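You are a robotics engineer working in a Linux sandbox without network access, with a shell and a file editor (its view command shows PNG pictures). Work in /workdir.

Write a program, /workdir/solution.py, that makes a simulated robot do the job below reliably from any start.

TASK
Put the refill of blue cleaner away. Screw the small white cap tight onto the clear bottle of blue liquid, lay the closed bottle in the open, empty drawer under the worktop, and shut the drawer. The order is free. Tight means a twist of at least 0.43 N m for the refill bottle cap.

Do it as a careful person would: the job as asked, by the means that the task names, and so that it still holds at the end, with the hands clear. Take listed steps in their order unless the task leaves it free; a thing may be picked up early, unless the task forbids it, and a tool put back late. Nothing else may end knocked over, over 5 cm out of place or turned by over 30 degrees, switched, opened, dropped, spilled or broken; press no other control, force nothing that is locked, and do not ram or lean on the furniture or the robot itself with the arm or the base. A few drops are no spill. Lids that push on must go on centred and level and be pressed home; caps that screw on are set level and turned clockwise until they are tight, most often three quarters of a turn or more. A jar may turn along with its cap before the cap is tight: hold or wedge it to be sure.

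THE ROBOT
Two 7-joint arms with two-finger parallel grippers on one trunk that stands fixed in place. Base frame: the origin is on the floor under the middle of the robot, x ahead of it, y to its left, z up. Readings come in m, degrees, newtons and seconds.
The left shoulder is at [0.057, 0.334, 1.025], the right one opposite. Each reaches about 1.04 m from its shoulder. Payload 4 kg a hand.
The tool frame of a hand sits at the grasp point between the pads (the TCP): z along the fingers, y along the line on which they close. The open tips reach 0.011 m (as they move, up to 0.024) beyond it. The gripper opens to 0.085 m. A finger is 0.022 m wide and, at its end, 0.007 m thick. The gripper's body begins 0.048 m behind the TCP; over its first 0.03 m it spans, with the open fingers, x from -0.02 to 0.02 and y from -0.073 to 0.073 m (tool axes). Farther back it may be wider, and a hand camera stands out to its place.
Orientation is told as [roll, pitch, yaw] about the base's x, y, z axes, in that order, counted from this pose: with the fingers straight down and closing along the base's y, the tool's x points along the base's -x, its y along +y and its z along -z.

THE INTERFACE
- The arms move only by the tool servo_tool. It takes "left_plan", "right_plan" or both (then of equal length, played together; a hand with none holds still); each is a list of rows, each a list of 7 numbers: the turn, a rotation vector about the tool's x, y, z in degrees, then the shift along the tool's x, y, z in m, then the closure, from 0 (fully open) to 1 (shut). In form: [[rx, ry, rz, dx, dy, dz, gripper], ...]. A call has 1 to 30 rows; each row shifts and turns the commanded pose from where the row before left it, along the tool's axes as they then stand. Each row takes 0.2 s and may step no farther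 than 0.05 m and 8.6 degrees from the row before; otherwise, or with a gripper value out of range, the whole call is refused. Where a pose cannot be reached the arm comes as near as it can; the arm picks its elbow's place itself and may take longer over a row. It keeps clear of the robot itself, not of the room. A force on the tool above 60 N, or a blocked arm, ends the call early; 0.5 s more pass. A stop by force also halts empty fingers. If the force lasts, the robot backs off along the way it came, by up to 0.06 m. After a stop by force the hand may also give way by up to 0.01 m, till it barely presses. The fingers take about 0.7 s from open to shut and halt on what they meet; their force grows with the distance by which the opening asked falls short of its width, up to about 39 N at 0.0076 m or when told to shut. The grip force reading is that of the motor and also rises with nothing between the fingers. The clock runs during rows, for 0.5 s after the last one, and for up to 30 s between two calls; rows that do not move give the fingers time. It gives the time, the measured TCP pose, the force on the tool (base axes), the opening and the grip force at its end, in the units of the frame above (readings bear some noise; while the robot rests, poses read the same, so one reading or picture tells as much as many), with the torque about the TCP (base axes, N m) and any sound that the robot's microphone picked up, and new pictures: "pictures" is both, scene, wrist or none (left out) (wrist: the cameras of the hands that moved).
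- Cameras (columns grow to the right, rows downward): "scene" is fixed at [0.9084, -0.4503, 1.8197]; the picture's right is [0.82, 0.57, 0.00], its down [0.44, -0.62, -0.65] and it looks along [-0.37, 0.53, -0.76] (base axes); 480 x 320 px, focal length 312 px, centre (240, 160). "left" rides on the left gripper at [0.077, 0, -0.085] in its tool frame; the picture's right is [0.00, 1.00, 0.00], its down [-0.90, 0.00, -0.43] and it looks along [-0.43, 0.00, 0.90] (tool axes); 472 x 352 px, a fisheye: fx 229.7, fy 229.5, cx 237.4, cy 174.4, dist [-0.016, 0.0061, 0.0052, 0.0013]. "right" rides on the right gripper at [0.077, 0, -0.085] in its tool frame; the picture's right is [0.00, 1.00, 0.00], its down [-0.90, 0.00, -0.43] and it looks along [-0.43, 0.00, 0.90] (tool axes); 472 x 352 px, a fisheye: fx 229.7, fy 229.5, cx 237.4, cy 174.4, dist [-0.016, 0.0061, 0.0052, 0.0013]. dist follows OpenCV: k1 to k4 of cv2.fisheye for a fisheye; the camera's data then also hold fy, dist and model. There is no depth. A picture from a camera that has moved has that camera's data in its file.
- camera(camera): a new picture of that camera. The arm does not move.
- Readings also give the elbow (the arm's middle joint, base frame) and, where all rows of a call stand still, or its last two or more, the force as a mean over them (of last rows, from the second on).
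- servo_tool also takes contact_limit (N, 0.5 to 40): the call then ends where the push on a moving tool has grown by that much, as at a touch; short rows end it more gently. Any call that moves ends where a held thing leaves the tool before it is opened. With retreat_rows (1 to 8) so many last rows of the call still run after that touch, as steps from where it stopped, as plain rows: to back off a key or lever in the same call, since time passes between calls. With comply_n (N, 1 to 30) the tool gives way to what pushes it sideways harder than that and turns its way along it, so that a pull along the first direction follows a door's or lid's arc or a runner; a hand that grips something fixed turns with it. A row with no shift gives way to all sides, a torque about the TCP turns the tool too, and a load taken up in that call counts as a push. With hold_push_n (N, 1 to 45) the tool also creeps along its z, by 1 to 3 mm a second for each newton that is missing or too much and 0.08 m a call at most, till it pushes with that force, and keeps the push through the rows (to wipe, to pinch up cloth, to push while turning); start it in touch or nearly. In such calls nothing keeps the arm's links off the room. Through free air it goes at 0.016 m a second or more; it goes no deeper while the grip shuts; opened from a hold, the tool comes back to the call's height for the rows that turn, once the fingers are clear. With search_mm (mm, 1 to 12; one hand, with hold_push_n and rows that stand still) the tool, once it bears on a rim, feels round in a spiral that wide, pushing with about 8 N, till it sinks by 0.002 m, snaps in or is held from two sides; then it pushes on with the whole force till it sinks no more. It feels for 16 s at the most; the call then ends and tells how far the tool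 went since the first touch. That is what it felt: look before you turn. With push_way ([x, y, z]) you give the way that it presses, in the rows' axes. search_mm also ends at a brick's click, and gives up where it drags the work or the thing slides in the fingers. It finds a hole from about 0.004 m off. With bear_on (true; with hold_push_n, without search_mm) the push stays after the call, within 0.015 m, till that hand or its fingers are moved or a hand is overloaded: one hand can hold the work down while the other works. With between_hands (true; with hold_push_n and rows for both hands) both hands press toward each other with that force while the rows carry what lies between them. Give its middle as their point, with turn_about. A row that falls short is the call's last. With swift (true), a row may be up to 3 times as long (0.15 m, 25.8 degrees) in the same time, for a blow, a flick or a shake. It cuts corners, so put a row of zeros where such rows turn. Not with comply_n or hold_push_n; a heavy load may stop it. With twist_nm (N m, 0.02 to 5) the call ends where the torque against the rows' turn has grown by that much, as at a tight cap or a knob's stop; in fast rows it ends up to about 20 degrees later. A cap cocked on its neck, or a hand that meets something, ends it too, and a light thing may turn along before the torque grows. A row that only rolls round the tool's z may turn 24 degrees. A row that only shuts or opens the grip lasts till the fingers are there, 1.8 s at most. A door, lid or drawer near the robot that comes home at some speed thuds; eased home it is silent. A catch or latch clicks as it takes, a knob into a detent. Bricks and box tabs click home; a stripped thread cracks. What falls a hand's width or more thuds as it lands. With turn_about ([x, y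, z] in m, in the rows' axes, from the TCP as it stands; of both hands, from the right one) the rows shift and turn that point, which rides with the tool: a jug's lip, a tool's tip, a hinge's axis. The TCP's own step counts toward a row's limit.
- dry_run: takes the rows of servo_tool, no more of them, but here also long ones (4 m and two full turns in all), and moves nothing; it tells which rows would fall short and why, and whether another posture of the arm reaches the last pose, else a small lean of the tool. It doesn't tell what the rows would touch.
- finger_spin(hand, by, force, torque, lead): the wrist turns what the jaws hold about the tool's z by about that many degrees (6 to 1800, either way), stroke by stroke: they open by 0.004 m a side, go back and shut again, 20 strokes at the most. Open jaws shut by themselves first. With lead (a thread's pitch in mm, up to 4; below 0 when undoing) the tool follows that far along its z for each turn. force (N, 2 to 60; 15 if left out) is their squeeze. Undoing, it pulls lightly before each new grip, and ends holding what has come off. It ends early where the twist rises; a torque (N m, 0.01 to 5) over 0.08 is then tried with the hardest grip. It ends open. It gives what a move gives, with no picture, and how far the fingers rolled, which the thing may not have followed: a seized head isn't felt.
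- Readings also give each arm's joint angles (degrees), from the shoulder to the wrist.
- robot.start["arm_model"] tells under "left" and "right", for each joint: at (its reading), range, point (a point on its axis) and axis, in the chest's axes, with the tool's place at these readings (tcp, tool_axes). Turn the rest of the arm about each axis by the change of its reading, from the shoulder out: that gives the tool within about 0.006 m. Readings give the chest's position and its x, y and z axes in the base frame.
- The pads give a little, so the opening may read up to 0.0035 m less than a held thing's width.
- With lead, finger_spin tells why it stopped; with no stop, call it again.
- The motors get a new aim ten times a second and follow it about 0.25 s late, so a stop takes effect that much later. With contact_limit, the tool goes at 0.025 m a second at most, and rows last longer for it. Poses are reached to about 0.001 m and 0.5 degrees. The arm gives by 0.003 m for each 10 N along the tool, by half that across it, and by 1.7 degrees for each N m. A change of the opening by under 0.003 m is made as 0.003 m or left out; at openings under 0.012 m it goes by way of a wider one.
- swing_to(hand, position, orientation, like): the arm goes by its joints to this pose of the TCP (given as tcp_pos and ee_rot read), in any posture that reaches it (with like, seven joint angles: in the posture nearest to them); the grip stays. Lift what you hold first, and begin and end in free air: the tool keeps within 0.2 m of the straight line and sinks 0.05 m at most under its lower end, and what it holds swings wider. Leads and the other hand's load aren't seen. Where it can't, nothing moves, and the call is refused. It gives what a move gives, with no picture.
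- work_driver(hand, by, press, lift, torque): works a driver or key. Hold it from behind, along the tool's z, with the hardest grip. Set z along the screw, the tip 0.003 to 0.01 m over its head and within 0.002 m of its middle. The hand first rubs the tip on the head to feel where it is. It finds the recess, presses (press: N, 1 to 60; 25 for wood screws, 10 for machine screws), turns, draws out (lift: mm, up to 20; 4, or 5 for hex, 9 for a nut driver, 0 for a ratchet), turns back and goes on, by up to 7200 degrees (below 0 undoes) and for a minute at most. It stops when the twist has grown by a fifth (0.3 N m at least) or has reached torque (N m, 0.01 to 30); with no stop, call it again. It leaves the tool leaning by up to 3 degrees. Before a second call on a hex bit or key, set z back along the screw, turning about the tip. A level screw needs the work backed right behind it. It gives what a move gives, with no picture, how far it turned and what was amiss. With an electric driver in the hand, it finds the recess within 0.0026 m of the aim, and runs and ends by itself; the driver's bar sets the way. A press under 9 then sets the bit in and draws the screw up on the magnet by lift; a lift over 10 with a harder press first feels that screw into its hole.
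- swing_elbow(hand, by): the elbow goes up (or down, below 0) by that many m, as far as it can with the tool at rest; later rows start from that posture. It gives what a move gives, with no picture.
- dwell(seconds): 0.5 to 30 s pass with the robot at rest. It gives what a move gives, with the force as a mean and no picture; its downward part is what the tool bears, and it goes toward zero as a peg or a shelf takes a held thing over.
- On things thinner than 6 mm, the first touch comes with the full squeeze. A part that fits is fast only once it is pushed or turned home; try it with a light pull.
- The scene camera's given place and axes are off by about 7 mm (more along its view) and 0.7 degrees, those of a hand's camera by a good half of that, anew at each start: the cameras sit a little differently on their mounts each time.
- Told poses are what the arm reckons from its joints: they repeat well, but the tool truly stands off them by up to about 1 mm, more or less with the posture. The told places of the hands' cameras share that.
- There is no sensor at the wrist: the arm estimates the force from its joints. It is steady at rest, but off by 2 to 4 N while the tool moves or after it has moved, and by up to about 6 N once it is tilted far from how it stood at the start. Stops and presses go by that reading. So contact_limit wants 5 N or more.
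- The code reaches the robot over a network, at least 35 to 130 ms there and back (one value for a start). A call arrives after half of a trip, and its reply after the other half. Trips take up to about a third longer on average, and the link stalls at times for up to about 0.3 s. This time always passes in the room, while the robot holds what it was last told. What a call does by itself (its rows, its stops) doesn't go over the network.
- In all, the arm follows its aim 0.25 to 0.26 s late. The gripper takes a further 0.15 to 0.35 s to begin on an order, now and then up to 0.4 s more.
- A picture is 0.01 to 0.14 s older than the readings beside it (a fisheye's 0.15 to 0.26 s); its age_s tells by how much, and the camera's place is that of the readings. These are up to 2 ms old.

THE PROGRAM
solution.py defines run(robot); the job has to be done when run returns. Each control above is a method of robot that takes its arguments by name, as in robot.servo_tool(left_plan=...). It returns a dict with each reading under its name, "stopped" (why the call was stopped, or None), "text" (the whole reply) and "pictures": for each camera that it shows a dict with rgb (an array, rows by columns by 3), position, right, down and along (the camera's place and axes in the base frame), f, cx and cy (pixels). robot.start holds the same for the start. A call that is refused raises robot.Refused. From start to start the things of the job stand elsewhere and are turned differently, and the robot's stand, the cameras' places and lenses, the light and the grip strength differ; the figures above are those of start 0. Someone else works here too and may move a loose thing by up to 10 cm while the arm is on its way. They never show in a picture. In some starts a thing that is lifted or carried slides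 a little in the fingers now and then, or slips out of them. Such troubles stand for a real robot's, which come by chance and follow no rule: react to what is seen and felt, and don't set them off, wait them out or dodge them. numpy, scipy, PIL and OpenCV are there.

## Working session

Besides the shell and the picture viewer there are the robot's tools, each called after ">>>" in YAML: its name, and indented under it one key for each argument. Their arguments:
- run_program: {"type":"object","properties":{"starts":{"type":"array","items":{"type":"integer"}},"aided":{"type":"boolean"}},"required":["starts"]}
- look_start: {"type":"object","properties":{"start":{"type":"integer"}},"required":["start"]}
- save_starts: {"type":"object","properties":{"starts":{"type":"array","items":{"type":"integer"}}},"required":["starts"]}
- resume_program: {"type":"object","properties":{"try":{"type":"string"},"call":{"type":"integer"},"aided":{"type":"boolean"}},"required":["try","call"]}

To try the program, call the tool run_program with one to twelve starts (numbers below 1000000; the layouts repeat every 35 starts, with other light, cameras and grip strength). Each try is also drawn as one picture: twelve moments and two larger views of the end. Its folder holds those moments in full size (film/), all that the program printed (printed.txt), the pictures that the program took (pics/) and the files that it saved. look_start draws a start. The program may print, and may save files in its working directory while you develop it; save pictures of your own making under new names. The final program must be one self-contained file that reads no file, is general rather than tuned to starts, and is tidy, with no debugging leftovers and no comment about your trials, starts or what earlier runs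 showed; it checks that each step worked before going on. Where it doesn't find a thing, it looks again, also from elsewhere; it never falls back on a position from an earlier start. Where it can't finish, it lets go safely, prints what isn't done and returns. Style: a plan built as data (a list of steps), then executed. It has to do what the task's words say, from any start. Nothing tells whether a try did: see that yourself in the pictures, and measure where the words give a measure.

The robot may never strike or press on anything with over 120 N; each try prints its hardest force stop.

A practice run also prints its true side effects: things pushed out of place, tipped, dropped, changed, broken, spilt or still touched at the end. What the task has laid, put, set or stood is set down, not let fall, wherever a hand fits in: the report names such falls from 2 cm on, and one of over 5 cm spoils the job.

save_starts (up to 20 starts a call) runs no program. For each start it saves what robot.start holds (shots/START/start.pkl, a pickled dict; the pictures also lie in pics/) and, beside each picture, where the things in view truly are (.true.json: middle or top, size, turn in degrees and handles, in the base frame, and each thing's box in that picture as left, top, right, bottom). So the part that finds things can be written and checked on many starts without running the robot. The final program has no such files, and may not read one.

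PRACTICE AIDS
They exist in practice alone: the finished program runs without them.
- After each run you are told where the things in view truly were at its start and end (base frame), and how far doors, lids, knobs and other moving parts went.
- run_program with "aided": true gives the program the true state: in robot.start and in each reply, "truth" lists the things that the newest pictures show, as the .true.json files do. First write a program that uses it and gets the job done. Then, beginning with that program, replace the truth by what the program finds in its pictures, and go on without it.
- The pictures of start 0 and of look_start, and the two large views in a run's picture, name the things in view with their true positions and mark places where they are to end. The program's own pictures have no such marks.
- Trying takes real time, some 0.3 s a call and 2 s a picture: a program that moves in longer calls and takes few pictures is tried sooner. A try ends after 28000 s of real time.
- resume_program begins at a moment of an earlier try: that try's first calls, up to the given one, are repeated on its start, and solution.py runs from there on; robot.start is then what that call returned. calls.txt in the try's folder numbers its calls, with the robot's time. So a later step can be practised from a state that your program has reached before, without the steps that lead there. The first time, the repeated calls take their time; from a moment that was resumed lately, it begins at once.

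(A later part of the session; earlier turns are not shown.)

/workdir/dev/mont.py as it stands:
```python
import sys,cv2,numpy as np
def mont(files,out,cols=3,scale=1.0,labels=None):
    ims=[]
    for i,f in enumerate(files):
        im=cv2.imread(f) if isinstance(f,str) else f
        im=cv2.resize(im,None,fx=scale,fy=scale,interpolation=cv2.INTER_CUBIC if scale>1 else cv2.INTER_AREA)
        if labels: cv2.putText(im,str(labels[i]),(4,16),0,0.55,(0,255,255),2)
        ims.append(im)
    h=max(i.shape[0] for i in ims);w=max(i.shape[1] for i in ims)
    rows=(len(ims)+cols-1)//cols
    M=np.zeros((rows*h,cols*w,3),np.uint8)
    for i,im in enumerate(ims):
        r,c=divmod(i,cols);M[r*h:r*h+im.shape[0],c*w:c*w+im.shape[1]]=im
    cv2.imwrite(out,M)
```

```bash
cd /workdir; cat dev/core.py; echo ------------------------; cat dev/vis.py
```

```text
"""Cap the refill bottle, lay it in the open drawer and shut the drawer.

The left hand takes the cap from above.  The right hand takes the bottle from the
side, stands it where both hands reach, holds it while the cap is screwed on, lays
it in the drawer and pushes the drawer shut.  Lengths are in m, angles in degrees.
"""
import warnings

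import cv2
import numpy as np
from scipy.spatial.transform import Rotation

UP = np.array([0.0, 0.0, 1.0])

# The robot.
UPPER_ARM, FOREARM, HAND = 0.421, 0.314, 0.3095
FULL_OPENING = 0.085

# The furniture and the things.
WORKTOP = 0.91
DRAWER_FLOOR = 0.622
CAP_RADIUS, CAP_HEIGHT = 0.0195, 0.016
BOTTLE_RADIUS, BOTTLE_HEIGHT = 0.0365, 0.192


class Setback(Exception):
    """A step did not work."""


def heading(azimuth):
    return np.array([np.cos(np.radians(azimuth)), np.sin(np.radians(azimuth)), 0.0])


def azimuth_of(vector):
    return float(np.degrees(np.arctan2(vector[1], vector[0])))


def at_height(point, z):
    return np.array([point[0], point[1], z])


def gap(a, b):
    """Distance between two points as seen from above."""
    return float(np.hypot(a[0] - b[0], a[1] - b[1]))


def turn(axis, degrees):
    return Rotation.from_rotvec(np.radians(degrees) * np.asarray(axis)).as_matrix()


def pointing(azimuth, dip):
    """Tool axes with the fingers along an azimuth, dipped, and the camera on top."""
    return turn(UP, azimuth) @ turn([0, 1, 0], 90 + dip) @ turn(UP, 180)


FINGERS_DOWN = pointing(180, 90)


class Arm:
    """One arm with its gripper and camera."""

    def __init__(self, robot, side, readings):
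        self.robot, self.side, self.readings = robot, side, readings
        joints = np.array(robot.start["arm_model"][side]["point"])
        chest_axes = np.array(robot.start["chest axes"])
        self.shoulder = robot.start["chest position"] + at_height(joints[0], joints[1][2]) @ chest_axes
        self.closure = 0.0

    def reading(self, name):
        return np.array(self.readings[f"{self.side}_{name}"], float)

    @property
    def place(self):
        return self.reading("tcp_pos")

    @property
    def axes(self):
        return Rotation.from_euler("xyz", self.reading("ee_rot"), degrees=True).as_matrix() @ FINGERS_DOWN

    @property
    def width(self):
        return float(self.reading("width"))

    def bearing(self, point):
        return azimuth_of(point - self.shoulder)

    def out(self, azimuth, distance, z):
        return at_height(self.shoulder + distance * heading(azimuth), z)

    def call(self, control, **arguments):
        reply = getattr(self.robot, control)(**arguments)
        self.readings.update(reply)
        return reply

    def play(self, rows, **options):
        """Run rows; returns why they were stopped, or None."""
        for first in range(0, len(rows), 30):
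            plan = {f"{self.side}_plan": rows[first:first + 30]}
            stopped = self.call("servo_tool", **plan, **options)["stopped"]
            if stopped:
                return stopped
        return None

    def glide(self, place, axes=None, step=0.03, swivel=6.0, **options):
        """Go straight to a pose; returns why the arm was stopped, or None."""
        start = self.axes
        shift = place - self.place
        twist = np.zeros(3) if axes is None else Rotation.from_matrix(start.T @ axes).as_rotvec(degrees=True)
        count = int(max(np.linalg.norm(shift) / step, np.linalg.norm(twist) / swivel)) + 1
        rows = [[*twist / count, *shift / count @ start @ turn(twist, i / count), self.closure] for i in range(count)]
        return self.play(np.array(rows).tolist(), **options)

    def move(self, place, axes=None, **options):
        """Go straight to a pose through free air."""
        self.arrive(place, self.glide(place, axes, **options))

    def arrive(self, place, stopped):
        if stopped or np.linalg.norm(self.place - place) > 0.008:
            raise Setback(f"the {self.side} hand did not get there ({stopped or 'out of reach'})")

    def posture(self, place, axes):
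        """Joint angles for a pose, elbow up; None where the arm is too short or too long for it."""
        wrist = place - HAND * axes[:, 2] - self.shoulder
        cosine = (wrist @ wrist - UPPER_ARM ** 2 - FOREARM ** 2) / (2 * UPPER_ARM * FOREARM)
        if not -0.81 < cosine < 0.96:
            return None
        elbow = np.arccos(cosine)
        lift = np.arctan2(np.hypot(*wrist[:2]), wrist[2]) - np.arctan2(FOREARM * np.sin(elbow), UPPER_ARM + FOREARM * cosine)
        forearm = turn(UP, azimuth_of(wrist)) @ turn([0, 1, 0], np.degrees(lift + elbow))
        with warnings.catch_warnings(action="ignore"):
            twist, bend, roll = Rotation.from_matrix(forearm.T @ axes @ turn(UP, 180)).as_euler("ZYZ", degrees=True)
        if axes[2, 2] > -0.7:
            twist, bend, roll = twist % 360 - 180, -bend, roll % 360 - 180
        mirror = 1 if self.side == "left" else -1
        return [-mirror * azimuth_of(wrist), np.degrees(lift), 0.0, np.degrees(elbow), mirror * twist, bend, mirror * roll]

    def reaches(self, place, axes):
        joints = self.posture(place, axes)
        return joints is not None and abs(joints[5]) < 114 and abs(joints[6]) < 165

    def swing(self, place, axes):
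        """Go by the joints to a pose in free air."""
        with warnings.catch_warnings(action="ignore"):
            angles = Rotation.from_matrix(axes @ FINGERS_DOWN.T).as_euler("xyz", degrees=True)
        joints = self.posture(place, axes)
        if joints is None:
            raise Setback(f"the {self.side} hand cannot reach that far")
        reply = self.call("swing_to", hand=self.side, position=place.tolist(), orientation=angles.tolist(),
                          like=[float(angle) for angle in joints])
        self.arrive(place, reply["stopped"])

    def grip(self, opening):
        self.closure = 1.0 - opening / FULL_OPENING
        self.play([[0.0] * 6 + [self.closure]])
        return self.width
------------------------
from core import *


class View:
    """A picture together with the camera that took it."""

    def __init__(self, picture, correction=np.zeros(3)):
        self.colours = cv2.GaussianBlur(np.float32(picture["rgb"]), (0, 0), 0.8)
        self.axes = np.column_stack([picture["right"], picture["down"], picture["along"]])
        self.eye = picture["position"] + correction
        self.focal = np.array([picture["f"], picture.get("fy", picture["f"])])
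        self.centre = np.array([picture["cx"], picture["cy"]])
        self.fisheye = [*picture["dist"][::-1], 1.0] if picture.get("model") == "fisheye" else None

    def project(self, points):
        local = (points - self.eye) @ self.axes
        radius = np.maximum(np.hypot(local[..., 0], local[..., 1]), 1e-9)
        if self.fisheye is None:
            scale = 1 / np.maximum(local[..., 2], 1e-3)
        else:
            angle = np.arctan2(radius, local[..., 2])
            scale = angle * np.polyval(self.fisheye, angle ** 2) / radius
        return local[..., :2] * scale[..., None] * self.focal + self.centre

    def read(self, pixels, layer=None):
        """Values at pixels; NaN outside the picture."""
        layer = self.colours if layer is None else layer
        flat = np.float32(pixels.reshape(len(pixels), -1, 2))
        values = cv2.remap(layer, flat, None, cv2.INTER_LINEAR, borderValue=(np.nan,) * 4)
        return values.reshape(pixels.shape[:-1] + layer.shape[2:])

    def steps(self, strokes, reach=1.0):
        """Colour step across strokes (rows of points): their left side less their right, as seen."""
        pixels = self.project(strokes)
        middles, ways = (pixels[..., 1:, :] + pixels[..., :-1, :]) / 2, np.diff(pixels, axis=-2)
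        left = reach * ways[..., ::-1] * [1, -1] / np.maximum(np.linalg.norm(ways, axis=-1, keepdims=True), 1e-9)
        return np.nan_to_num(self.read(middles + left) - self.read(middles - left)).mean(axis=-2)


def best_shift(merit, ways, spans, grain, finest=0.0002):
    """The shift along the given ways, within the spans, with the highest merit; and that merit."""
    best, spans = np.zeros(3), np.array(spans, float)
    while True:
        grid = np.meshgrid(*[np.arange(-span, span + grain / 2, grain) for span in spans])
        shifts = best + np.stack(grid, -1).reshape(-1, len(spans)) @ np.array(ways)
        merits = np.concatenate([merit(part) for part in np.array_split(shifts, len(shifts) // 2000 + 1)])
        best = shifts[merits.argmax()]
        if grain <= finest:
            return best, float(merits.max())
        spans, grain = np.minimum(spans, grain * 4 / 3), grain / 3


def fingertip_strokes():
    strokes = []
    for side in (1, -1):
        y = side * 0.0426
        for a, b in [((0.008, y, 0.011), (0, y, 0.011)), ((0, y, 0.011), (-0.008, y, 0.011)),
                     ((-0.011, y, 0.008), (-0.011, y, -0.006)), ((-0.011, y, -0.006), (-0.011, y, -0.02))]:
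            strokes.append(np.linspace(a, b, 8)[::-side])
    return np.array(strokes)


def camera_error(shots):
    """How far a hand's camera truly sits from its told place (tool axes), by its open fingertips."""
    tips = fingertip_strokes()
    def merit(shifts):
        total = 0
        for view, place, axes in shots:
            steps = view.steps(place + (tips - shifts[:, None, None]) @ axes.T).mean(-1)
            total = total + np.sqrt(np.maximum(steps, 0))
        return total.mean(-1) / len(shots)
    return best_shift(merit, np.eye(3), [0.012] * 3, 0.0015)


LEVEL = np.eye(3)[:2]


def ring(radius, z, first=0.0, last=360.0, strokes=16, points=3):
    """A level circle or arc as strokes that have its inside on their left, seen from above."""
    angles = np.radians(first + (last - first) * (np.arange(strokes)[:, None] + np.linspace(0, 1, points)) / strokes)
    return np.stack([radius * np.cos(angles), radius * np.sin(angles), np.full_like(angles, z)], -1)


def soften(strength, half):
    return strength / (strength + half)


def cap_merit(view, places):
    """How much the picture shows a plain, light disc with a sharp rim all round at each place."""
    rim = places[:, None, None] + ring(CAP_RADIUS, CAP_HEIGHT)
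    sharp = (view.steps(rim, 1.2) - view.steps(rim, 3.6) / 3).mean(-1)
    weaker_half = np.sort(soften(np.maximum(sharp, -0.3 * sharp), 5.0))[:, :8]
    inside = view.steps(places[:, None, None] + ring(0.55 * CAP_RADIUS, CAP_HEIGHT, strokes=8), 1.2)
    return weaker_half.mean(-1) - soften(np.linalg.norm(inside, axis=-1), 12.0).mean(-1)


def flanks(profile, foot, eye, pieces=2):
    """The two sides of an upright round thing, as the eye sees them, as strokes from its foot."""
    toward = at_height(eye - foot, 0.0)
    distance = np.linalg.norm(toward)
    strokes = []
    for low, high in zip(profile, profile[1:]):
        radius, z = np.linspace(low, high, 6 * pieces + 2)[1:-1].reshape(pieces, 6, 2).transpose(2, 0, 1)
        slope = (high[0] - low[0]) / (high[1] - low[1])
        cosine = np.clip((radius + slope * (eye[2] - foot[2] - z)) / distance, -1, 1)[..., None]
        for side in (1, -1):
            normal = (cosine * toward + side * np.sqrt(1 - cosine ** 2) * np.cross(UP, toward)) / distance
            strokes.extend(radius[..., None] * normal + z[..., None] * UP)
    return np.array(strokes)


def outline_merit(view, places, strokes):
    steps = view.steps(places[:, None, None] + strokes, 1.2) - view.steps(places[:, None, None] + strokes, 3.6) / 3
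    return soften(np.linalg.norm(steps, axis=-1), 10.0).mean(-1)


def find_edge(view):
    """The worktop's front edge, as the way into the worktop and the distance from the robot; and its merit."""
    def merit(lines):
        inward = np.column_stack([np.cos(2 * lines[:, 0]), np.sin(2 * lines[:, 0]), 0 * lines[:, 0]])
        along = np.cross(inward, UP)
        middle = (lines[:, 1:2] + 0.6) * inward + (along @ view.eye)[:, None] * along + WORKTOP * UP
        marks = (np.arange(-6, 6)[:, None] + np.linspace(0, 1, 4)) * 0.07
        steps = view.steps(middle[:, None, None] + marks[..., None] * along[:, None, None], 2.0).mean(-1)
        return soften(np.maximum(steps, 0), 60.0).mean(-1)
    (half_angle, distance, _), score = best_shift(merit, LEVEL, [0.8, 0.35], 0.004, 0.0005)
    return heading(np.degrees(2 * half_angle)), distance + 0.6, score


def drawer_strokes(inward):
    """The top edges of the drawer's front and sides, from the middle of the front's outer face."""
    lines = [((depth, -0.224, 0.735), (depth, 0.224, 0.735)) for depth in (0.0, 0.019)]
    lines += [((0.04, side, 0.707), (0.3, side, 0.707)) for side in (-0.192, -0.18, 0.18, 0.192)]
    strokes = np.array([np.linspace(a, b, 16) for a, b in lines]).reshape(-1, 4, 3)
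    return strokes @ np.array([inward, np.cross(inward, UP), UP])


def blue_merit(view, places):
    """How much the picture shows a column of blue as wide as the bottle at each place."""
    side = np.cross(UP, places - view.eye)
    side /= np.linalg.norm(side, axis=-1, keepdims=True)
    across, z = np.meshgrid([-0.055, -0.022, 0.0, 0.022, 0.055], [0.012, 0.04, 0.07, 0.105])
    colours = view.read(view.project(places[:, None, None] + across[..., None] * side[:, None, None] + z[..., None] * UP))
    blue = np.nan_to_num(np.clip((colours[..., 2] - colours[..., :2].max(-1) - 6) / 25, 0, 1))
    return blue[..., 1:4].mean((1, 2)) - blue[..., ::4].mean((1, 2))
```

```bash
cd /workdir; cat dev/job0.py; echo; ls dev; ls; cat dev/data.py
```

```text
HAND_SHAPE = np.array([[0, 0.05, -0.05, 0.025], [0, -0.05, -0.05, 0.025], [0, 0, -0.11, 0.045],
                       [0, 0, -0.17, 0.047], [0.077, 0, -0.095, 0.035]])
CLEAR = WORKTOP + 0.24
CAP_GRIP = 0.025
HIGH_GRIP, LOW_GRIP = 0.107, 0.068


_F = open('details.txt', 'w'); _print = print
def print(*a):
    _print(*a, file=_F, flush=True)
    if a and str(a[0]).split()[0] in ('FAILED', 'SEARCH', 'CAP', 'BOTTLE'): _print(*a)


class Job:
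    def __init__(self, robot):
        self.robot = robot
        self.readings = dict(robot.start)
        self.left, self.right = Arm(robot, "left", self.readings), Arm(robot, "right", self.readings)
        self.T = {}; self.data = []
        self.note(robot.start)

    def note(self, r):
        for t in r.get('truth', []): self.T[t['name']] = t

    def look(self, cam, tag):
        skip = tag in ('scene', 'cap_lifted', 'cap_wait', 'bottle_gripped', 'bottle_lifted', 'bottle_carried', 'neck_under', 'neck_near', 'seated', 'tight', 'low_gripped', 'low_lifted', 'over_drawer', 'tipped', 'above_floor', 'on_floor', 'laid', 'laid_high', 'shut', 'end')
        r = self.readings if skip else self.robot.camera(camera=cam)
        self.note(r)
        arm = self.left if cam == 'left' else self.right
        if not skip: d = dict(r['pictures'][cam]); d['rgb'] = cv2.imencode('.png', d['rgb'])[1]
        if not skip: self.data.append(dict(tag=tag, cam=cam, pic=d, truth={t['name']: t for t in r.get('truth', [])}, T=dict(self.T), place=arm.place, axes=arm.axes, width=arm.width))
        c, b = self.T.get('refill bottle cap'), self.T['refill bottle']
        seen = [t['name'] for t in r.get('truth', [])]
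        f = lambda t, a: '%s rel %s tilt %s%s' % (t['centre'], np.round((np.array(t['centre']) - a.place) @ a.axes * 1000), t['tilt'], '' if t['name'] in seen else ' (old)') if t else None
        print('%6.1f' % self.readings['time_s'], tag, '| cap', f(c, self.left), '| bot', f(b, self.right))

    def cap(self): return at_height(self.T['refill bottle cap']['centre'], WORKTOP)
    def bottle(self): return at_height(self.T['refill bottle']['centre'], WORKTOP)

    def at(self, depth, along, z):
        return at_height(self.origin + depth * self.inward + along * np.cross(self.inward, UP), z)

    def survey(self):
        d = self.T['second sink unit drawer']
        self.inward = -np.array(d['axis']); self.inward /= np.linalg.norm(self.inward)
        self.origin = np.array(d['centre']) + 0.155 * self.inward
        self.front = -0.364
        az = self.left.bearing(self.bottle())
        self.left.swing(self.left.out(az, 0.5, WORKTOP + 0.31), pointing(az, 60))
        self.stage()
        self.look('left', 'overview'); self.look('right', 'stage'); self.look('scene', 'scene')

    def stage(self):
        az = self.right.bearing(self.origin - 0.15 * self.inward)
        self.right.swing(self.right.out(az, 0.59, WORKTOP + 0.14), pointing(az, 0))

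    def leaning(self, place, yaw):
        side = np.cross(UP, heading(self.left.bearing(place)))
        for lean in range(0, 41, 2):
            axes = turn(side, -lean) @ pointing(yaw, 90)
            if self.left.reaches(place, axes):
                return axes
        return None

    def cap_yaw(self, cap, bottle):
        def merit(yaw):
            axes = self.leaning(at_height(cap, WORKTOP + CAP_GRIP), yaw)
            if axes is None or self.leaning(at_height(cap, CLEAR), yaw) is None:
                return -1
            room = min(gap(cap + axes @ ball[:3], bottle) - ball[3] for ball in HAND_SHAPE) - BOTTLE_RADIUS
            return min(room, 0.05) - 0.005 * heading(yaw) @ self.inward
        yaw = max(range(0, 360, 5), key=merit)
        print('yaw', yaw, merit(yaw), 'radial', gap(cap, self.left.shoulder), 'gap', gap(cap, bottle))
        return yaw

    def take_cap(self):
        L = self.left
        for attempt in range(3):
            cap = self.cap(); yaw = self.cap_yaw(cap, self.bottle())
            p = at_height(cap, CLEAR)
            L.swing(p, self.leaning(p, yaw)); self.look('left', 'cap_high'); self.look('right', 'stage2')
            moved = False
            for h in (0.11, 0.06):
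                if gap(self.cap(), cap) > 0.01: moved = True; break
                p = at_height(cap, WORKTOP + h)
                L.move(p, self.leaning(p, yaw)); self.look('left', 'cap_%d' % (h * 1000))
            if moved or gap(self.cap(), cap) > 0.01:
                print('CAP MOVED'); p = at_height(L.place, CLEAR); L.move(p, self.leaning(p, yaw)); continue
            p = at_height(cap, WORKTOP + CAP_GRIP)
            L.grip(0.066)
            L.move(p, self.leaning(p, yaw), step=0.005, contact_limit=8)
            print('width', L.grip(0.0)); self.look('left', 'cap_gripped')
            p = at_height(cap, CLEAR)
            print('up', L.glide(p, self.leaning(p, yaw)), L.width); self.look('left', 'cap_lifted')
            self.yaw = yaw
            az = L.bearing(p)
            L.swing(L.out(az, 0.44, CLEAR + 0.03), pointing(yaw, 90)); self.look('left', 'cap_wait')
            return

    def place_bottle(self):
        R = self.right
        self.look('right', 'stage3')
        for attempt in range(3):
            b = self.bottle(); az = R.bearing(b); grip = at_height(b, WORKTOP + HIGH_GRIP)
            for back in (0.14, 0.08):
                R.move(grip - back * heading(az), pointing(az, 0)); self.look('right', 'bottle_%d' % (back * 1000))
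                if gap(self.bottle(), b) > 0.01: break
            else:
                break
            print('BOTTLE MOVED')
            R.move(R.out(az, 0.59, WORKTOP + 0.14))
        R.move(grip + 0.003 * heading(az), step=0.015)
        print('width', R.grip(0.0)); self.look('right', 'bottle_gripped')
        depth = (self.at(0.075, 0, 0) - self.left.shoulder) @ self.inward
        spot = at_height(self.left.shoulder + depth * self.inward + np.sqrt(0.555 ** 2 - depth ** 2) * np.cross(self.inward, UP), grip[2])
        az = R.bearing(spot)
        R.move(R.place + 0.02 * UP, step=0.01); self.look('right', 'bottle_lifted')
        R.move(spot + 0.02 * UP, pointing(az, 0), step=0.02); self.look('right', 'bottle_carried')
        print('down', R.glide(spot - 0.012 * UP, step=0.003, contact_limit=6), R.place, R.reading('ft_force'))
        R.grip(FULL_OPENING); self.look('right', 'bottle_released')
        R.move(at_height(self.bottle(), grip[2]) + 0.003 * heading(az), pointing(az, 0), step=0.005); self.look('right', 'neck_open')
        print('width', R.grip(0.0)); self.look('right', 'neck')

    def seat_cap(self):
        L = self.left
        self.look('left', 'cap_wait2')
        neck = self.bottle()
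        off = at_height(np.array(self.T['refill bottle cap']['centre']) - L.place, 0)
        L.move(at_height(neck - off, CLEAR), pointing(self.yaw, 90), step=0.02); self.look('left', 'cap_over'); self.look('right', 'neck_under')
        off = at_height(np.array(self.T['refill bottle cap']['centre']) - L.place, 0)
        L.move(at_height(neck - off, WORKTOP + 0.224), step=0.008); self.look('right', 'neck_near')
        print('touch', L.glide(at_height(neck - off, WORKTOP + 0.195), step=0.002, contact_limit=6), L.place, L.reading('ft_force'))
        if L.place[2] > WORKTOP + 0.210:
            print('SEARCH', L.play([[0, 0, 0, 0, 0, 0, 1]] * 3, hold_push_n=8, search_mm=7), L.place)
        self.look('right', 'seated')
        L.grip(0.055); self.look('right', 'seated_open'); self.look('left', 'seated_open_l')
        L.move(at_height(neck, WORKTOP + 0.208), step=0.002)

    def tighten(self):
        L = self.left
        r = L.call('finger_spin', hand='left', by=720, force=20, torque=0.6, lead=3)
        print({k: v for k, v in r.items() if k not in ('text', 'truth', 'pictures') and not k.startswith(('left_', 'right_', 'chest'))}, L.place, L.reading('joint angles'))
        self.look('right', 'tight')
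        L.grip(0.0); f0 = L.reading('ft_force')
        L.glide(L.place + 0.004 * UP, step=0.001); print('pull', f0, L.reading('ft_force'), L.width, L.place)
        L.glide(L.place - 0.003 * UP, step=0.001)
        L.grip(0.07)
        L.move(at_height(L.place, CLEAR))
        self.look('right', 'capped')
        az = L.bearing(L.place)
        L.swing(L.out(az + 15, 0.42, CLEAR + 0.07), pointing(az + 15, 75))

    def lay_bottle(self):
        R = self.right
        R.grip(FULL_OPENING)
        R.move(at_height(R.place, WORKTOP + LOW_GRIP), step=0.01); self.look('right', 'low_open')
        print('width', R.grip(0.0)); self.look('right', 'low_gripped')
        R.move(R.place + 0.025 * UP, step=0.01); self.look('right', 'low_lifted')
        p = self.at(-0.12, 0, WORKTOP + 0.10); az = R.bearing(p)
        R.move(p, pointing(az, 0), step=0.02); self.look('right', 'over_drawer')
        R.move(p, pointing(az, 20), swivel=4)
        self.way_back = [(p, pointing(az, 20))]
        p = self.at(-0.2, 0, WORKTOP + 0.01); az = R.bearing(p)
        R.swing(p, pointing(az, 70)); self.look('right', 'tipped')
        self.way_back.append((p, pointing(az, 70)))
        down = pointing(azimuth_of(self.inward), 90)
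        R.move(at_height(p, DRAWER_FLOOR + 0.2), down, step=0.02, swivel=4); self.look('right', 'above_floor')
        R.move(at_height(p, DRAWER_FLOOR + 0.06), step=0.02)
        print('down', R.glide(at_height(p, DRAWER_FLOOR + 0.015), step=0.003, contact_limit=10), R.place, R.reading('ft_force')); self.look('right', 'on_floor')
        R.grip(FULL_OPENING); self.look('right', 'laid')
        R.move(at_height(p, DRAWER_FLOOR + 0.2)); self.look('right', 'laid_above')

    def shut_drawer(self):
        R = self.right
        R.move(*self.way_back[1]); self.look('right', 'laid_high')
        R.swing(*self.way_back[0])
        az = azimuth_of(self.inward)
        R.closure = 1.0
        R.move(self.at(self.front - 0.07, 0.08, 0.82), pointing(az, 35)); self.look('right', 'push_high'); print(R.reading('joint angles'), R.reading('elbow'))
        R.move(self.at(self.front - 0.07, 0.08, 0.70)); print(R.reading('joint angles'), R.reading('elbow'))
        R.move(self.at(self.front - 0.03, 0.08, 0.70))
        R.move(self.at(self.front, 0.08, 0.70), step=0.005)
        R.move(self.at(-0.04, 0.08, 0.70), pointing(az, 25), step=0.015); print(R.reading('joint angles'), R.reading('elbow'))
        s = R.glide(self.at(0.04, 0.08, 0.70), step=0.004, contact_limit=15); print(s, self.readings.get('heard'), (R.place - self.origin) @ self.inward)
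        R.move(R.place - 0.1 * self.inward); self.look('right', 'shut')
        R.closure = 0.0
        R.move(self.at(-0.2, 0.08, 0.85), pointing(az, 25)); self.look('right', 'shut_far'); self.look('scene', 'end')


def run(robot):
    import pickle
    job = Job(robot)
    try:
        for step in (job.survey, job.take_cap, job.place_bottle, job.seat_cap, job.tighten, job.lay_bottle, job.shut_drawer):
            print('==', step.__name__); step()
    except (Setback, robot.Refused) as e:
        print('FAILED', e); job.look('scene', 'fail'); job.look('left', 'fail'); job.look('right', 'fail')
    finally:
        pickle.dump(job.data, open('data.pkl', 'wb'))

base.py
cam.py
core.py
data.py
e1.py
e2.py
e3.py
e4.py
e5.py
e6.py
e7.py
job0.py
m1.png
m2.png
mont.py
pics.py
st.py
t1.py
t10.py
t11.py
t12.py
t13.py
t14.py
t2.py
t3.py
t4.py
t5.py
t6.py
t7.py
t8.py
t9.py
truth.py
vis.py
x1.py
x2.py
dev
pics
runs
shots
solution.py
start0
import sys,glob,pickle,cv2,numpy as np
sys.path.insert(0,'/workdir/dev')
from mont import mont
def recs(pat='*',tag=None):
    out=[]
    for d in sorted(glob.glob('/workdir/runs/'+pat)):
        try: D=pickle.load(open(d+'/data.pkl','rb'))
        except Exception: continue
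        for r in D:
            if tag is None or r['tag'] in tag.split(','):
                r['pic']['rgb']=cv2.imdecode(r['pic']['rgb'],1); r['run']=d.split('/')[-1]; out.append(r)
    return out
if __name__=='__main__':
    R=recs(sys.argv[1],None if sys.argv[2]=='all' else sys.argv[2])
    a=int(sys.argv[3]) if len(sys.argv)>3 else 0; z=int(sys.argv[4]) if len(sys.argv)>4 else 99
    cols=int(sys.argv[5]) if len(sys.argv)>5 else 4; sc=float(sys.argv[6]) if len(sys.argv)>6 else 1
    R=R[a:z]; print(len(R))
    mont([r['pic']['rgb'][...,::-1].copy() for r in R],'/workdir/dev/m1.png',cols,sc,[r['run'][:3]+'/'+r['run'][9:]+' '+r['tag'] for r in R])
```

```bash
cd /workdir; for f in t9 t10 t11 t12 t13 t14; do echo "#### $f"; cat dev/$f.py; done; ls runs | tail -30
```

```text
#### t9
import sys;sys.path.insert(0,'/workdir/dev')
from vis import *;from data import *;import time
from base import cn
ALL=recs('01[12]*','overview,cap_high,cap_110,cap_60')
for run in sorted(set(r['run'] for r in ALL)):
    rs=[r for r in ALL if r['run']==run]
    e,m=camera_error([(View(r['pic']),r['place'],r['axes']) for r in rs[1:]])
    out=[];t=time.time()
    for r in rs:
        c=at_height(r['T']['refill bottle cap']['centre'],WORKTOP); v=View(r['pic'],r['axes']@e*(r['tag']!='overview'))
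        if r['tag']=='overview': n,u=np.meshgrid(np.arange(.47,.9,.002),np.arange(-.1,.75,.002)); P=np.stack([(n+u)/2**.5,(n-u)/2**.5,n*0+WORKTOP],-1).reshape(-1,3); reach=1.2
        else:
            g={'cap_high':.002,'cap_110':.0015,'cap_60':.001}[r['tag']]
            x,y=np.meshgrid(*[np.arange(-.12,.12,g)+.0005]*2);P=c+np.stack([x,y,0*x],-1).reshape(-1,3); reach=1.2
        M=np.concatenate([cap_merit(v,p,reach) for p in np.array_split(P,len(P)//2000+1)])
        near=np.linalg.norm(P-c,axis=1)<0.02
        b=P[near][M[near].argmax()]; s,mm=best_shift(lambda s:cap_merit(v,b+s,reach),LEVEL,[.002]*2,.0007)
        f=P[~near][M[~near].argmax()]
        out.append('%.2f/%.2f f%.2f %s'%(M[near].max(),mm,M[~near].max(),np.round(((b+s-c)@r['axes'])[:2]*1000,1)))
    print(run[4:],' | '.join(out),round(time.time()-t,1))
#### t10
import sys;sys.path.insert(0,'/workdir/dev')
from vis import *;from data import *;import time,itertools
ALL=recs('01[12]*','overview,cap_high,cap_110,cap_60')
F=[]
for run in sorted(set(r['run'] for r in ALL)):
    rs=[r for r in ALL if r['run']==run]
    e,m=camera_error([(View(r['pic']),r['place'],r['axes']) for r in rs[1:]])
    for r in rs:
        c=at_height(r['T']['refill bottle cap']['centre'],WORKTOP); v=View(r['pic'],r['axes']@e*(r['tag']!='overview'))
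        if r['tag']=='overview': n,u=np.meshgrid(np.arange(.47,.9,.002),np.arange(-.1,.75,.002)); P=np.stack([(n+u)/2**.5,(n-u)/2**.5,n*0+WORKTOP],-1).reshape(-1,3)
        else:
            g={'cap_high':.0015,'cap_110':.001,'cap_60':.0008}[r['tag']]
            x,y=np.meshgrid(*[np.arange(-.12,.12,g)+.0005]*2);P=c+np.stack([x,y,0*x],-1).reshape(-1,3)
        M=np.concatenate([cap_merit(v,p,1.2) for p in np.array_split(P,len(P)//2000+1)])
        near=np.linalg.norm(P-c,axis=1)<0.02
        Pn=P[near][np.argsort(-M[near])[:10]]; Pf=P[~near][np.argsort(-M[~near])[:1500]]
        Q=np.vstack([Pn,Pf]); f={}
        for pts in(3,6):
            rim=Q[:,None,None]+ring(CAP_RADIUS,CAP_HEIGHT,points=pts)
            f[pts]=(v.steps(rim,1.2).mean(-1),v.steps(rim,3.6).mean(-1),np.linalg.norm(v.steps(Q[:,None,None]+ring(0.55*CAP_RADIUS,CAP_HEIGHT,strokes=8,points=pts),1.2),axis=-1))
        F.append((r['tag'],f,v.read(v.project(Q+CAP_HEIGHT*UP)[:,None])[:,0]))
res=[]
for pts,k3,neg,half,keep,wi in itertools.product((3,6),(0,1/3,.5),(0,.3,1),(2,5),(16,12,8),(0,.5,1)):
    T={};Fa={}
    for tag,f,col in F:
        a,b,i=f[pts]; s=a-k3*b
        m=np.sort(soften(np.maximum(s,-neg*s),half),-1)[:,:keep].mean(-1)-wi*soften(i,12).mean(-1)
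        T.setdefault(tag,[]).append(m[:10].max());Fa.setdefault(tag,[]).append(m[10:].max())
    mg=[min(T[t])-max(Fa[t]) for t in T]
    res.append((min(mg),(pts,round(k3,2),neg,half,keep,wi),[(round(float(min(T[t])),2),round(float(max(Fa[t])),2)) for t in T]))
for r in sorted(res,reverse=True)[:14]: print(r)
#### t11
import sys;sys.path.insert(0,'/workdir/dev')
from vis import *;from data import *
ALL=recs('01[12]*','stage,bottle_140,bottle_80,neck_open,neck,capped,bottle_released')
acc={};ims=[]
for run in sorted(set(r['run'] for r in ALL)):
    rs=[r for r in ALL if r['run']==run]
    e,m=camera_error([(View(r['pic']),r['place'],r['axes']) for r in rs[:3]])
    for r in rs[2:]:
        v=View(r['pic'],r['axes']@e); c=at_height(r['T']['refill bottle']['centre'],WORKTOP)
        to=at_height(v.eye-c,0); d=np.linalg.norm(to); to/=d; side=np.cross(UP,to)
        y,z=np.meshgrid(np.arange(-.045,.045,.00025),np.arange(.21,-.01,-.00025))
        cs=np.abs(y)/d
        P=c+(np.abs(y)*cs)[...,None]*to+(y*np.sqrt(1-cs**2))[...,None]*side+z[...,None]*UP
        im=np.nan_to_num(v.read(v.project(P)))
        acc.setdefault(r['tag'],[]).append(im)
out=[]
for t in('bottle_80','neck_open','capped'):
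    A=np.array(acc[t]); g=np.hypot(np.linalg.norm(np.gradient(A,axis=2),axis=-1),np.linalg.norm(np.gradient(A,axis=1),axis=-1))
    g=np.median(g,0)
    for im in (A[3][...,::-1].astype(np.uint8),cv2.cvtColor(np.clip(g*60,0,255).astype(np.uint8),8)):
        im=im.copy()
        for k in range(0,880,40): cv2.putText(im,str(210-k//4),(0,k+4),0,.35,(0,255,255)); cv2.line(im,(25,k),(32,k),(0,255,255))
        for k in range(20,360,40): cv2.line(im,(k,0),(k,8),(0,255,255))
        out.append(im)
    if t!='capped':
        for zz in(10,30,60,90,110,120,125,130,140,145,150,155,160,165,170,175,180,185,190):
            row=g[(210-zz)*4-2:(210-zz)*4+3].mean(0); lo=100 if zz<150 else 40; hi=160 if zz<165 else 100
            print(t,zz,-(np.argmax(row[180-hi:180-lo])-hi)/4,(np.argmax(row[180+lo:180+hi])+lo)/4,end=' ; ')
        print()
mont(out,'dev/m1.png',6,0.9)
#### t12
import sys;sys.path.insert(0,'/workdir/dev')
from vis import *;from data import *
ALL=recs('01[12]*','stage,bottle_140,bottle_80,neck_open,bottle_released')
PROF=[(.0365,.005),(.0365,.06),(.0365,.127),(.0295,.149),(.0137,.171),(.0137,.192)]
res={}
for run in sorted(set(r['run'] for r in ALL)):
    rs=[r for r in ALL if r['run']==run]
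    e,m=camera_error([(View(r['pic']),r['place'],r['axes']) for r in rs[:3]])
    for r in rs:
        v=View(r['pic'],r['axes']@e); c=at_height(r['T']['refill bottle']['centre'],WORKTOP)
        a=azimuth_of(c-v.eye)
        sets={'all':flanks(PROF,c,v.eye),'upper':flanks(PROF[1:],c,v.eye),'neck':flanks(PROF[-2:],c,v.eye,3)}
        sets['upper+ring']=np.vstack([sets['upper'],ring(.0355,.109,a-70,a+70,6,6)])
        sets['all+base']=np.vstack([sets['all'],ring(.035,.001,a+110,a+250,4,6)])
        sets['all+ring']=np.vstack([sets['all+base'],ring(.0355,.109,a-70,a+70,4,6)])
        for k,S in sets.items():
            s,mm=best_shift(lambda s:outline_merit(v,c+s,S),LEVEL,[.015 if k!='neck' else .006]*2,.001)
            res.setdefault((r['tag'],k),[]).append([s@heading(a)*1000,s@heading(a+90)*1000,mm])
for k,v in res.items():
    v=np.array(v); print(k,'depth %.1f+-%.1f max %.1f'%(v[:,0].mean(),v[:,0].std(),np.abs(v[:,0]-v[:,0].mean()).max()),'lat %.1f+-%.1f'%(v[:,1].mean(),v[:,1].std()),'merit %.2f-%.2f'%(v[:,2].min(),v[:,2].max()))
#### t13
import sys;sys.path.insert(0,'/workdir/dev')
from vis import *;from data import *
ALL=recs('01[12]*','cap_high,cap_110,cap_60,cap_gripped,cap_wait2,cap_over,seated_open_l')
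res={};ims=[]
for run in sorted(set(r['run'] for r in ALL)):
    rs=[r for r in ALL if r['run']==run]
    e,m=camera_error([(View(r['pic']),r['place'],r['axes']) for r in rs[:3]])
    for r in rs[3:]:
        v=View(r['pic'],r['axes']@e); c=np.array(r['T']['refill bottle cap']['centre'])-0.008*UP
        a=azimuth_of(v.eye-c); g=r['place']+r['axes'][:,2]*0.017-0.008*UP
        top=ring(CAP_RADIUS,CAP_HEIGHT,points=4); low=ring(CAP_RADIUS,0,a-50,a+50,4,4)
        fs={'cap':lambda s:cap_merit(v,g+s),'top':lambda s:outline_merit(v,g+s,top),'top+low':lambda s:outline_merit(v,g+s,np.vstack([top,low]))}
        for k,f in fs.items():
            s,mm=best_shift(f,r['axes'].T,[.008,.002,.009],.0007)
            res.setdefault((r['tag'],k),[]).append([*((g+s-c)@r['axes']*1000),mm])
        if r['tag']=='cap_over':
            S=4;im=cv2.resize(r['pic']['rgb'][...,::-1],None,fx=S,fy=S,interpolation=cv2.INTER_CUBIC)
            for u in v.project(g+s+np.vstack([top,low])).reshape(-1,2): cv2.circle(im,tuple(np.round((u+.5)*S-.5).astype(int)),1,(0,0,255),-1)
            ims.append(im[165*S:285*S,177*S:297*S])
for k,v in res.items():
    v=np.array(v); print(k,'mean',np.round(v[:,:3].mean(0),1),'sd',np.round(v[:,:3].std(0),1),'max',np.round(np.abs(v[:,:3]-v[:,:3].mean(0)).max(0),1),'merit %.2f-%.2f'%(v[:,3].min(),v[:,3].max()))
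mont(ims,'dev/m1.png',4)
#### t14
import sys;sys.path.insert(0,'/workdir/dev')
from vis import *;from data import *;from truth import *;import time
ALL=recs('01[12]*','overview,stage,bottle_140,bottle_80')
N=heading(45);U=heading(-45)
def bott(vs,edge,c):
    o=at_height(N*(edge+.2)+U*.4,WORKTOP)
    f=lambda s:sum(blue_merit(v,o+s) for v in vs)/len(vs)
    s,m=best_shift(f,[N,U],[.18,.6],.008,.003)
    n,u=np.meshgrid(np.arange(-.18,.18,.008),np.arange(-.6,.6,.008));S=n.reshape(-1,1)*N+u.reshape(-1,1)*U;S=S[np.linalg.norm(o+s-c-s+S,axis=1)>.12]
    return '%4.0f %.2f/%.2f'%(1000*gap(o+s,c),m,f(S).max())
for run in sorted(set(r['run'] for r in ALL)):
    rs=[r for r in ALL if r['run']==run]; k=int(run.split('start')[1]); st=start(k)
    d=np.array(rs[0]['T']['second sink unit drawer']['centre']); c=at_height(rs[0]['T']['refill bottle']['centre'],WORKTOP)
    V=[View(r['pic']) for r in rs]; t=time.time()
    inw,dist,m=find_edge(V[0]); out='edge az %.1f d %.1f m %.2f'%(azimuth_of(inw),1000*((dist-inw@(d+.155*N))),m)
    S=drawer_strokes(inw); al=np.cross(inw,UP); o=(dist-.35)*inw+.3*al
    for vs in([View(st['pictures']['right'])],[V[0]]):
        f=lambda s:sum(outline_merit(v,o+s,S) for v in vs)/len(vs)
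        s,m=best_shift(f,[inw,al],[.16,.6],.004,.001); p=o+s
        n,u=np.meshgrid(np.arange(-.16,.16,.004),np.arange(-.6,.6,.004));Z=n.reshape(-1,1)*inw+u.reshape(-1,1)*al;Z=Z[np.linalg.norm(Z-s,axis=1)>.03]
        out+=' | dr %.0f %.0f %.2f/%.2f'%(1000*((p-d)@N+.209),1000*(p-d)@U,m,max(f(z).max() for z in np.array_split(Z,20)))
    sc=View(st['pictures']['scene'])
    print(run[4:].ljust(8),out,'| bot',' | '.join(bott(vs,dist,c) for vs in([sc],V[:1],[sc,V[0]],V[1:2],V[2:3],V[3:4])),round(time.time()-t,1))
002_start1
003_start1
004_start1
005_start1
006_start1
007_start1
008_start1
009_start1
010_start1
011_start0
011_start15
012_start11
012_start12
012_start13
012_start17
012_start2
012_start3
012_start4
012_start5
012_start6
012_start7
012_start8
012_start9
013_start4
014_start4
015_start3
```

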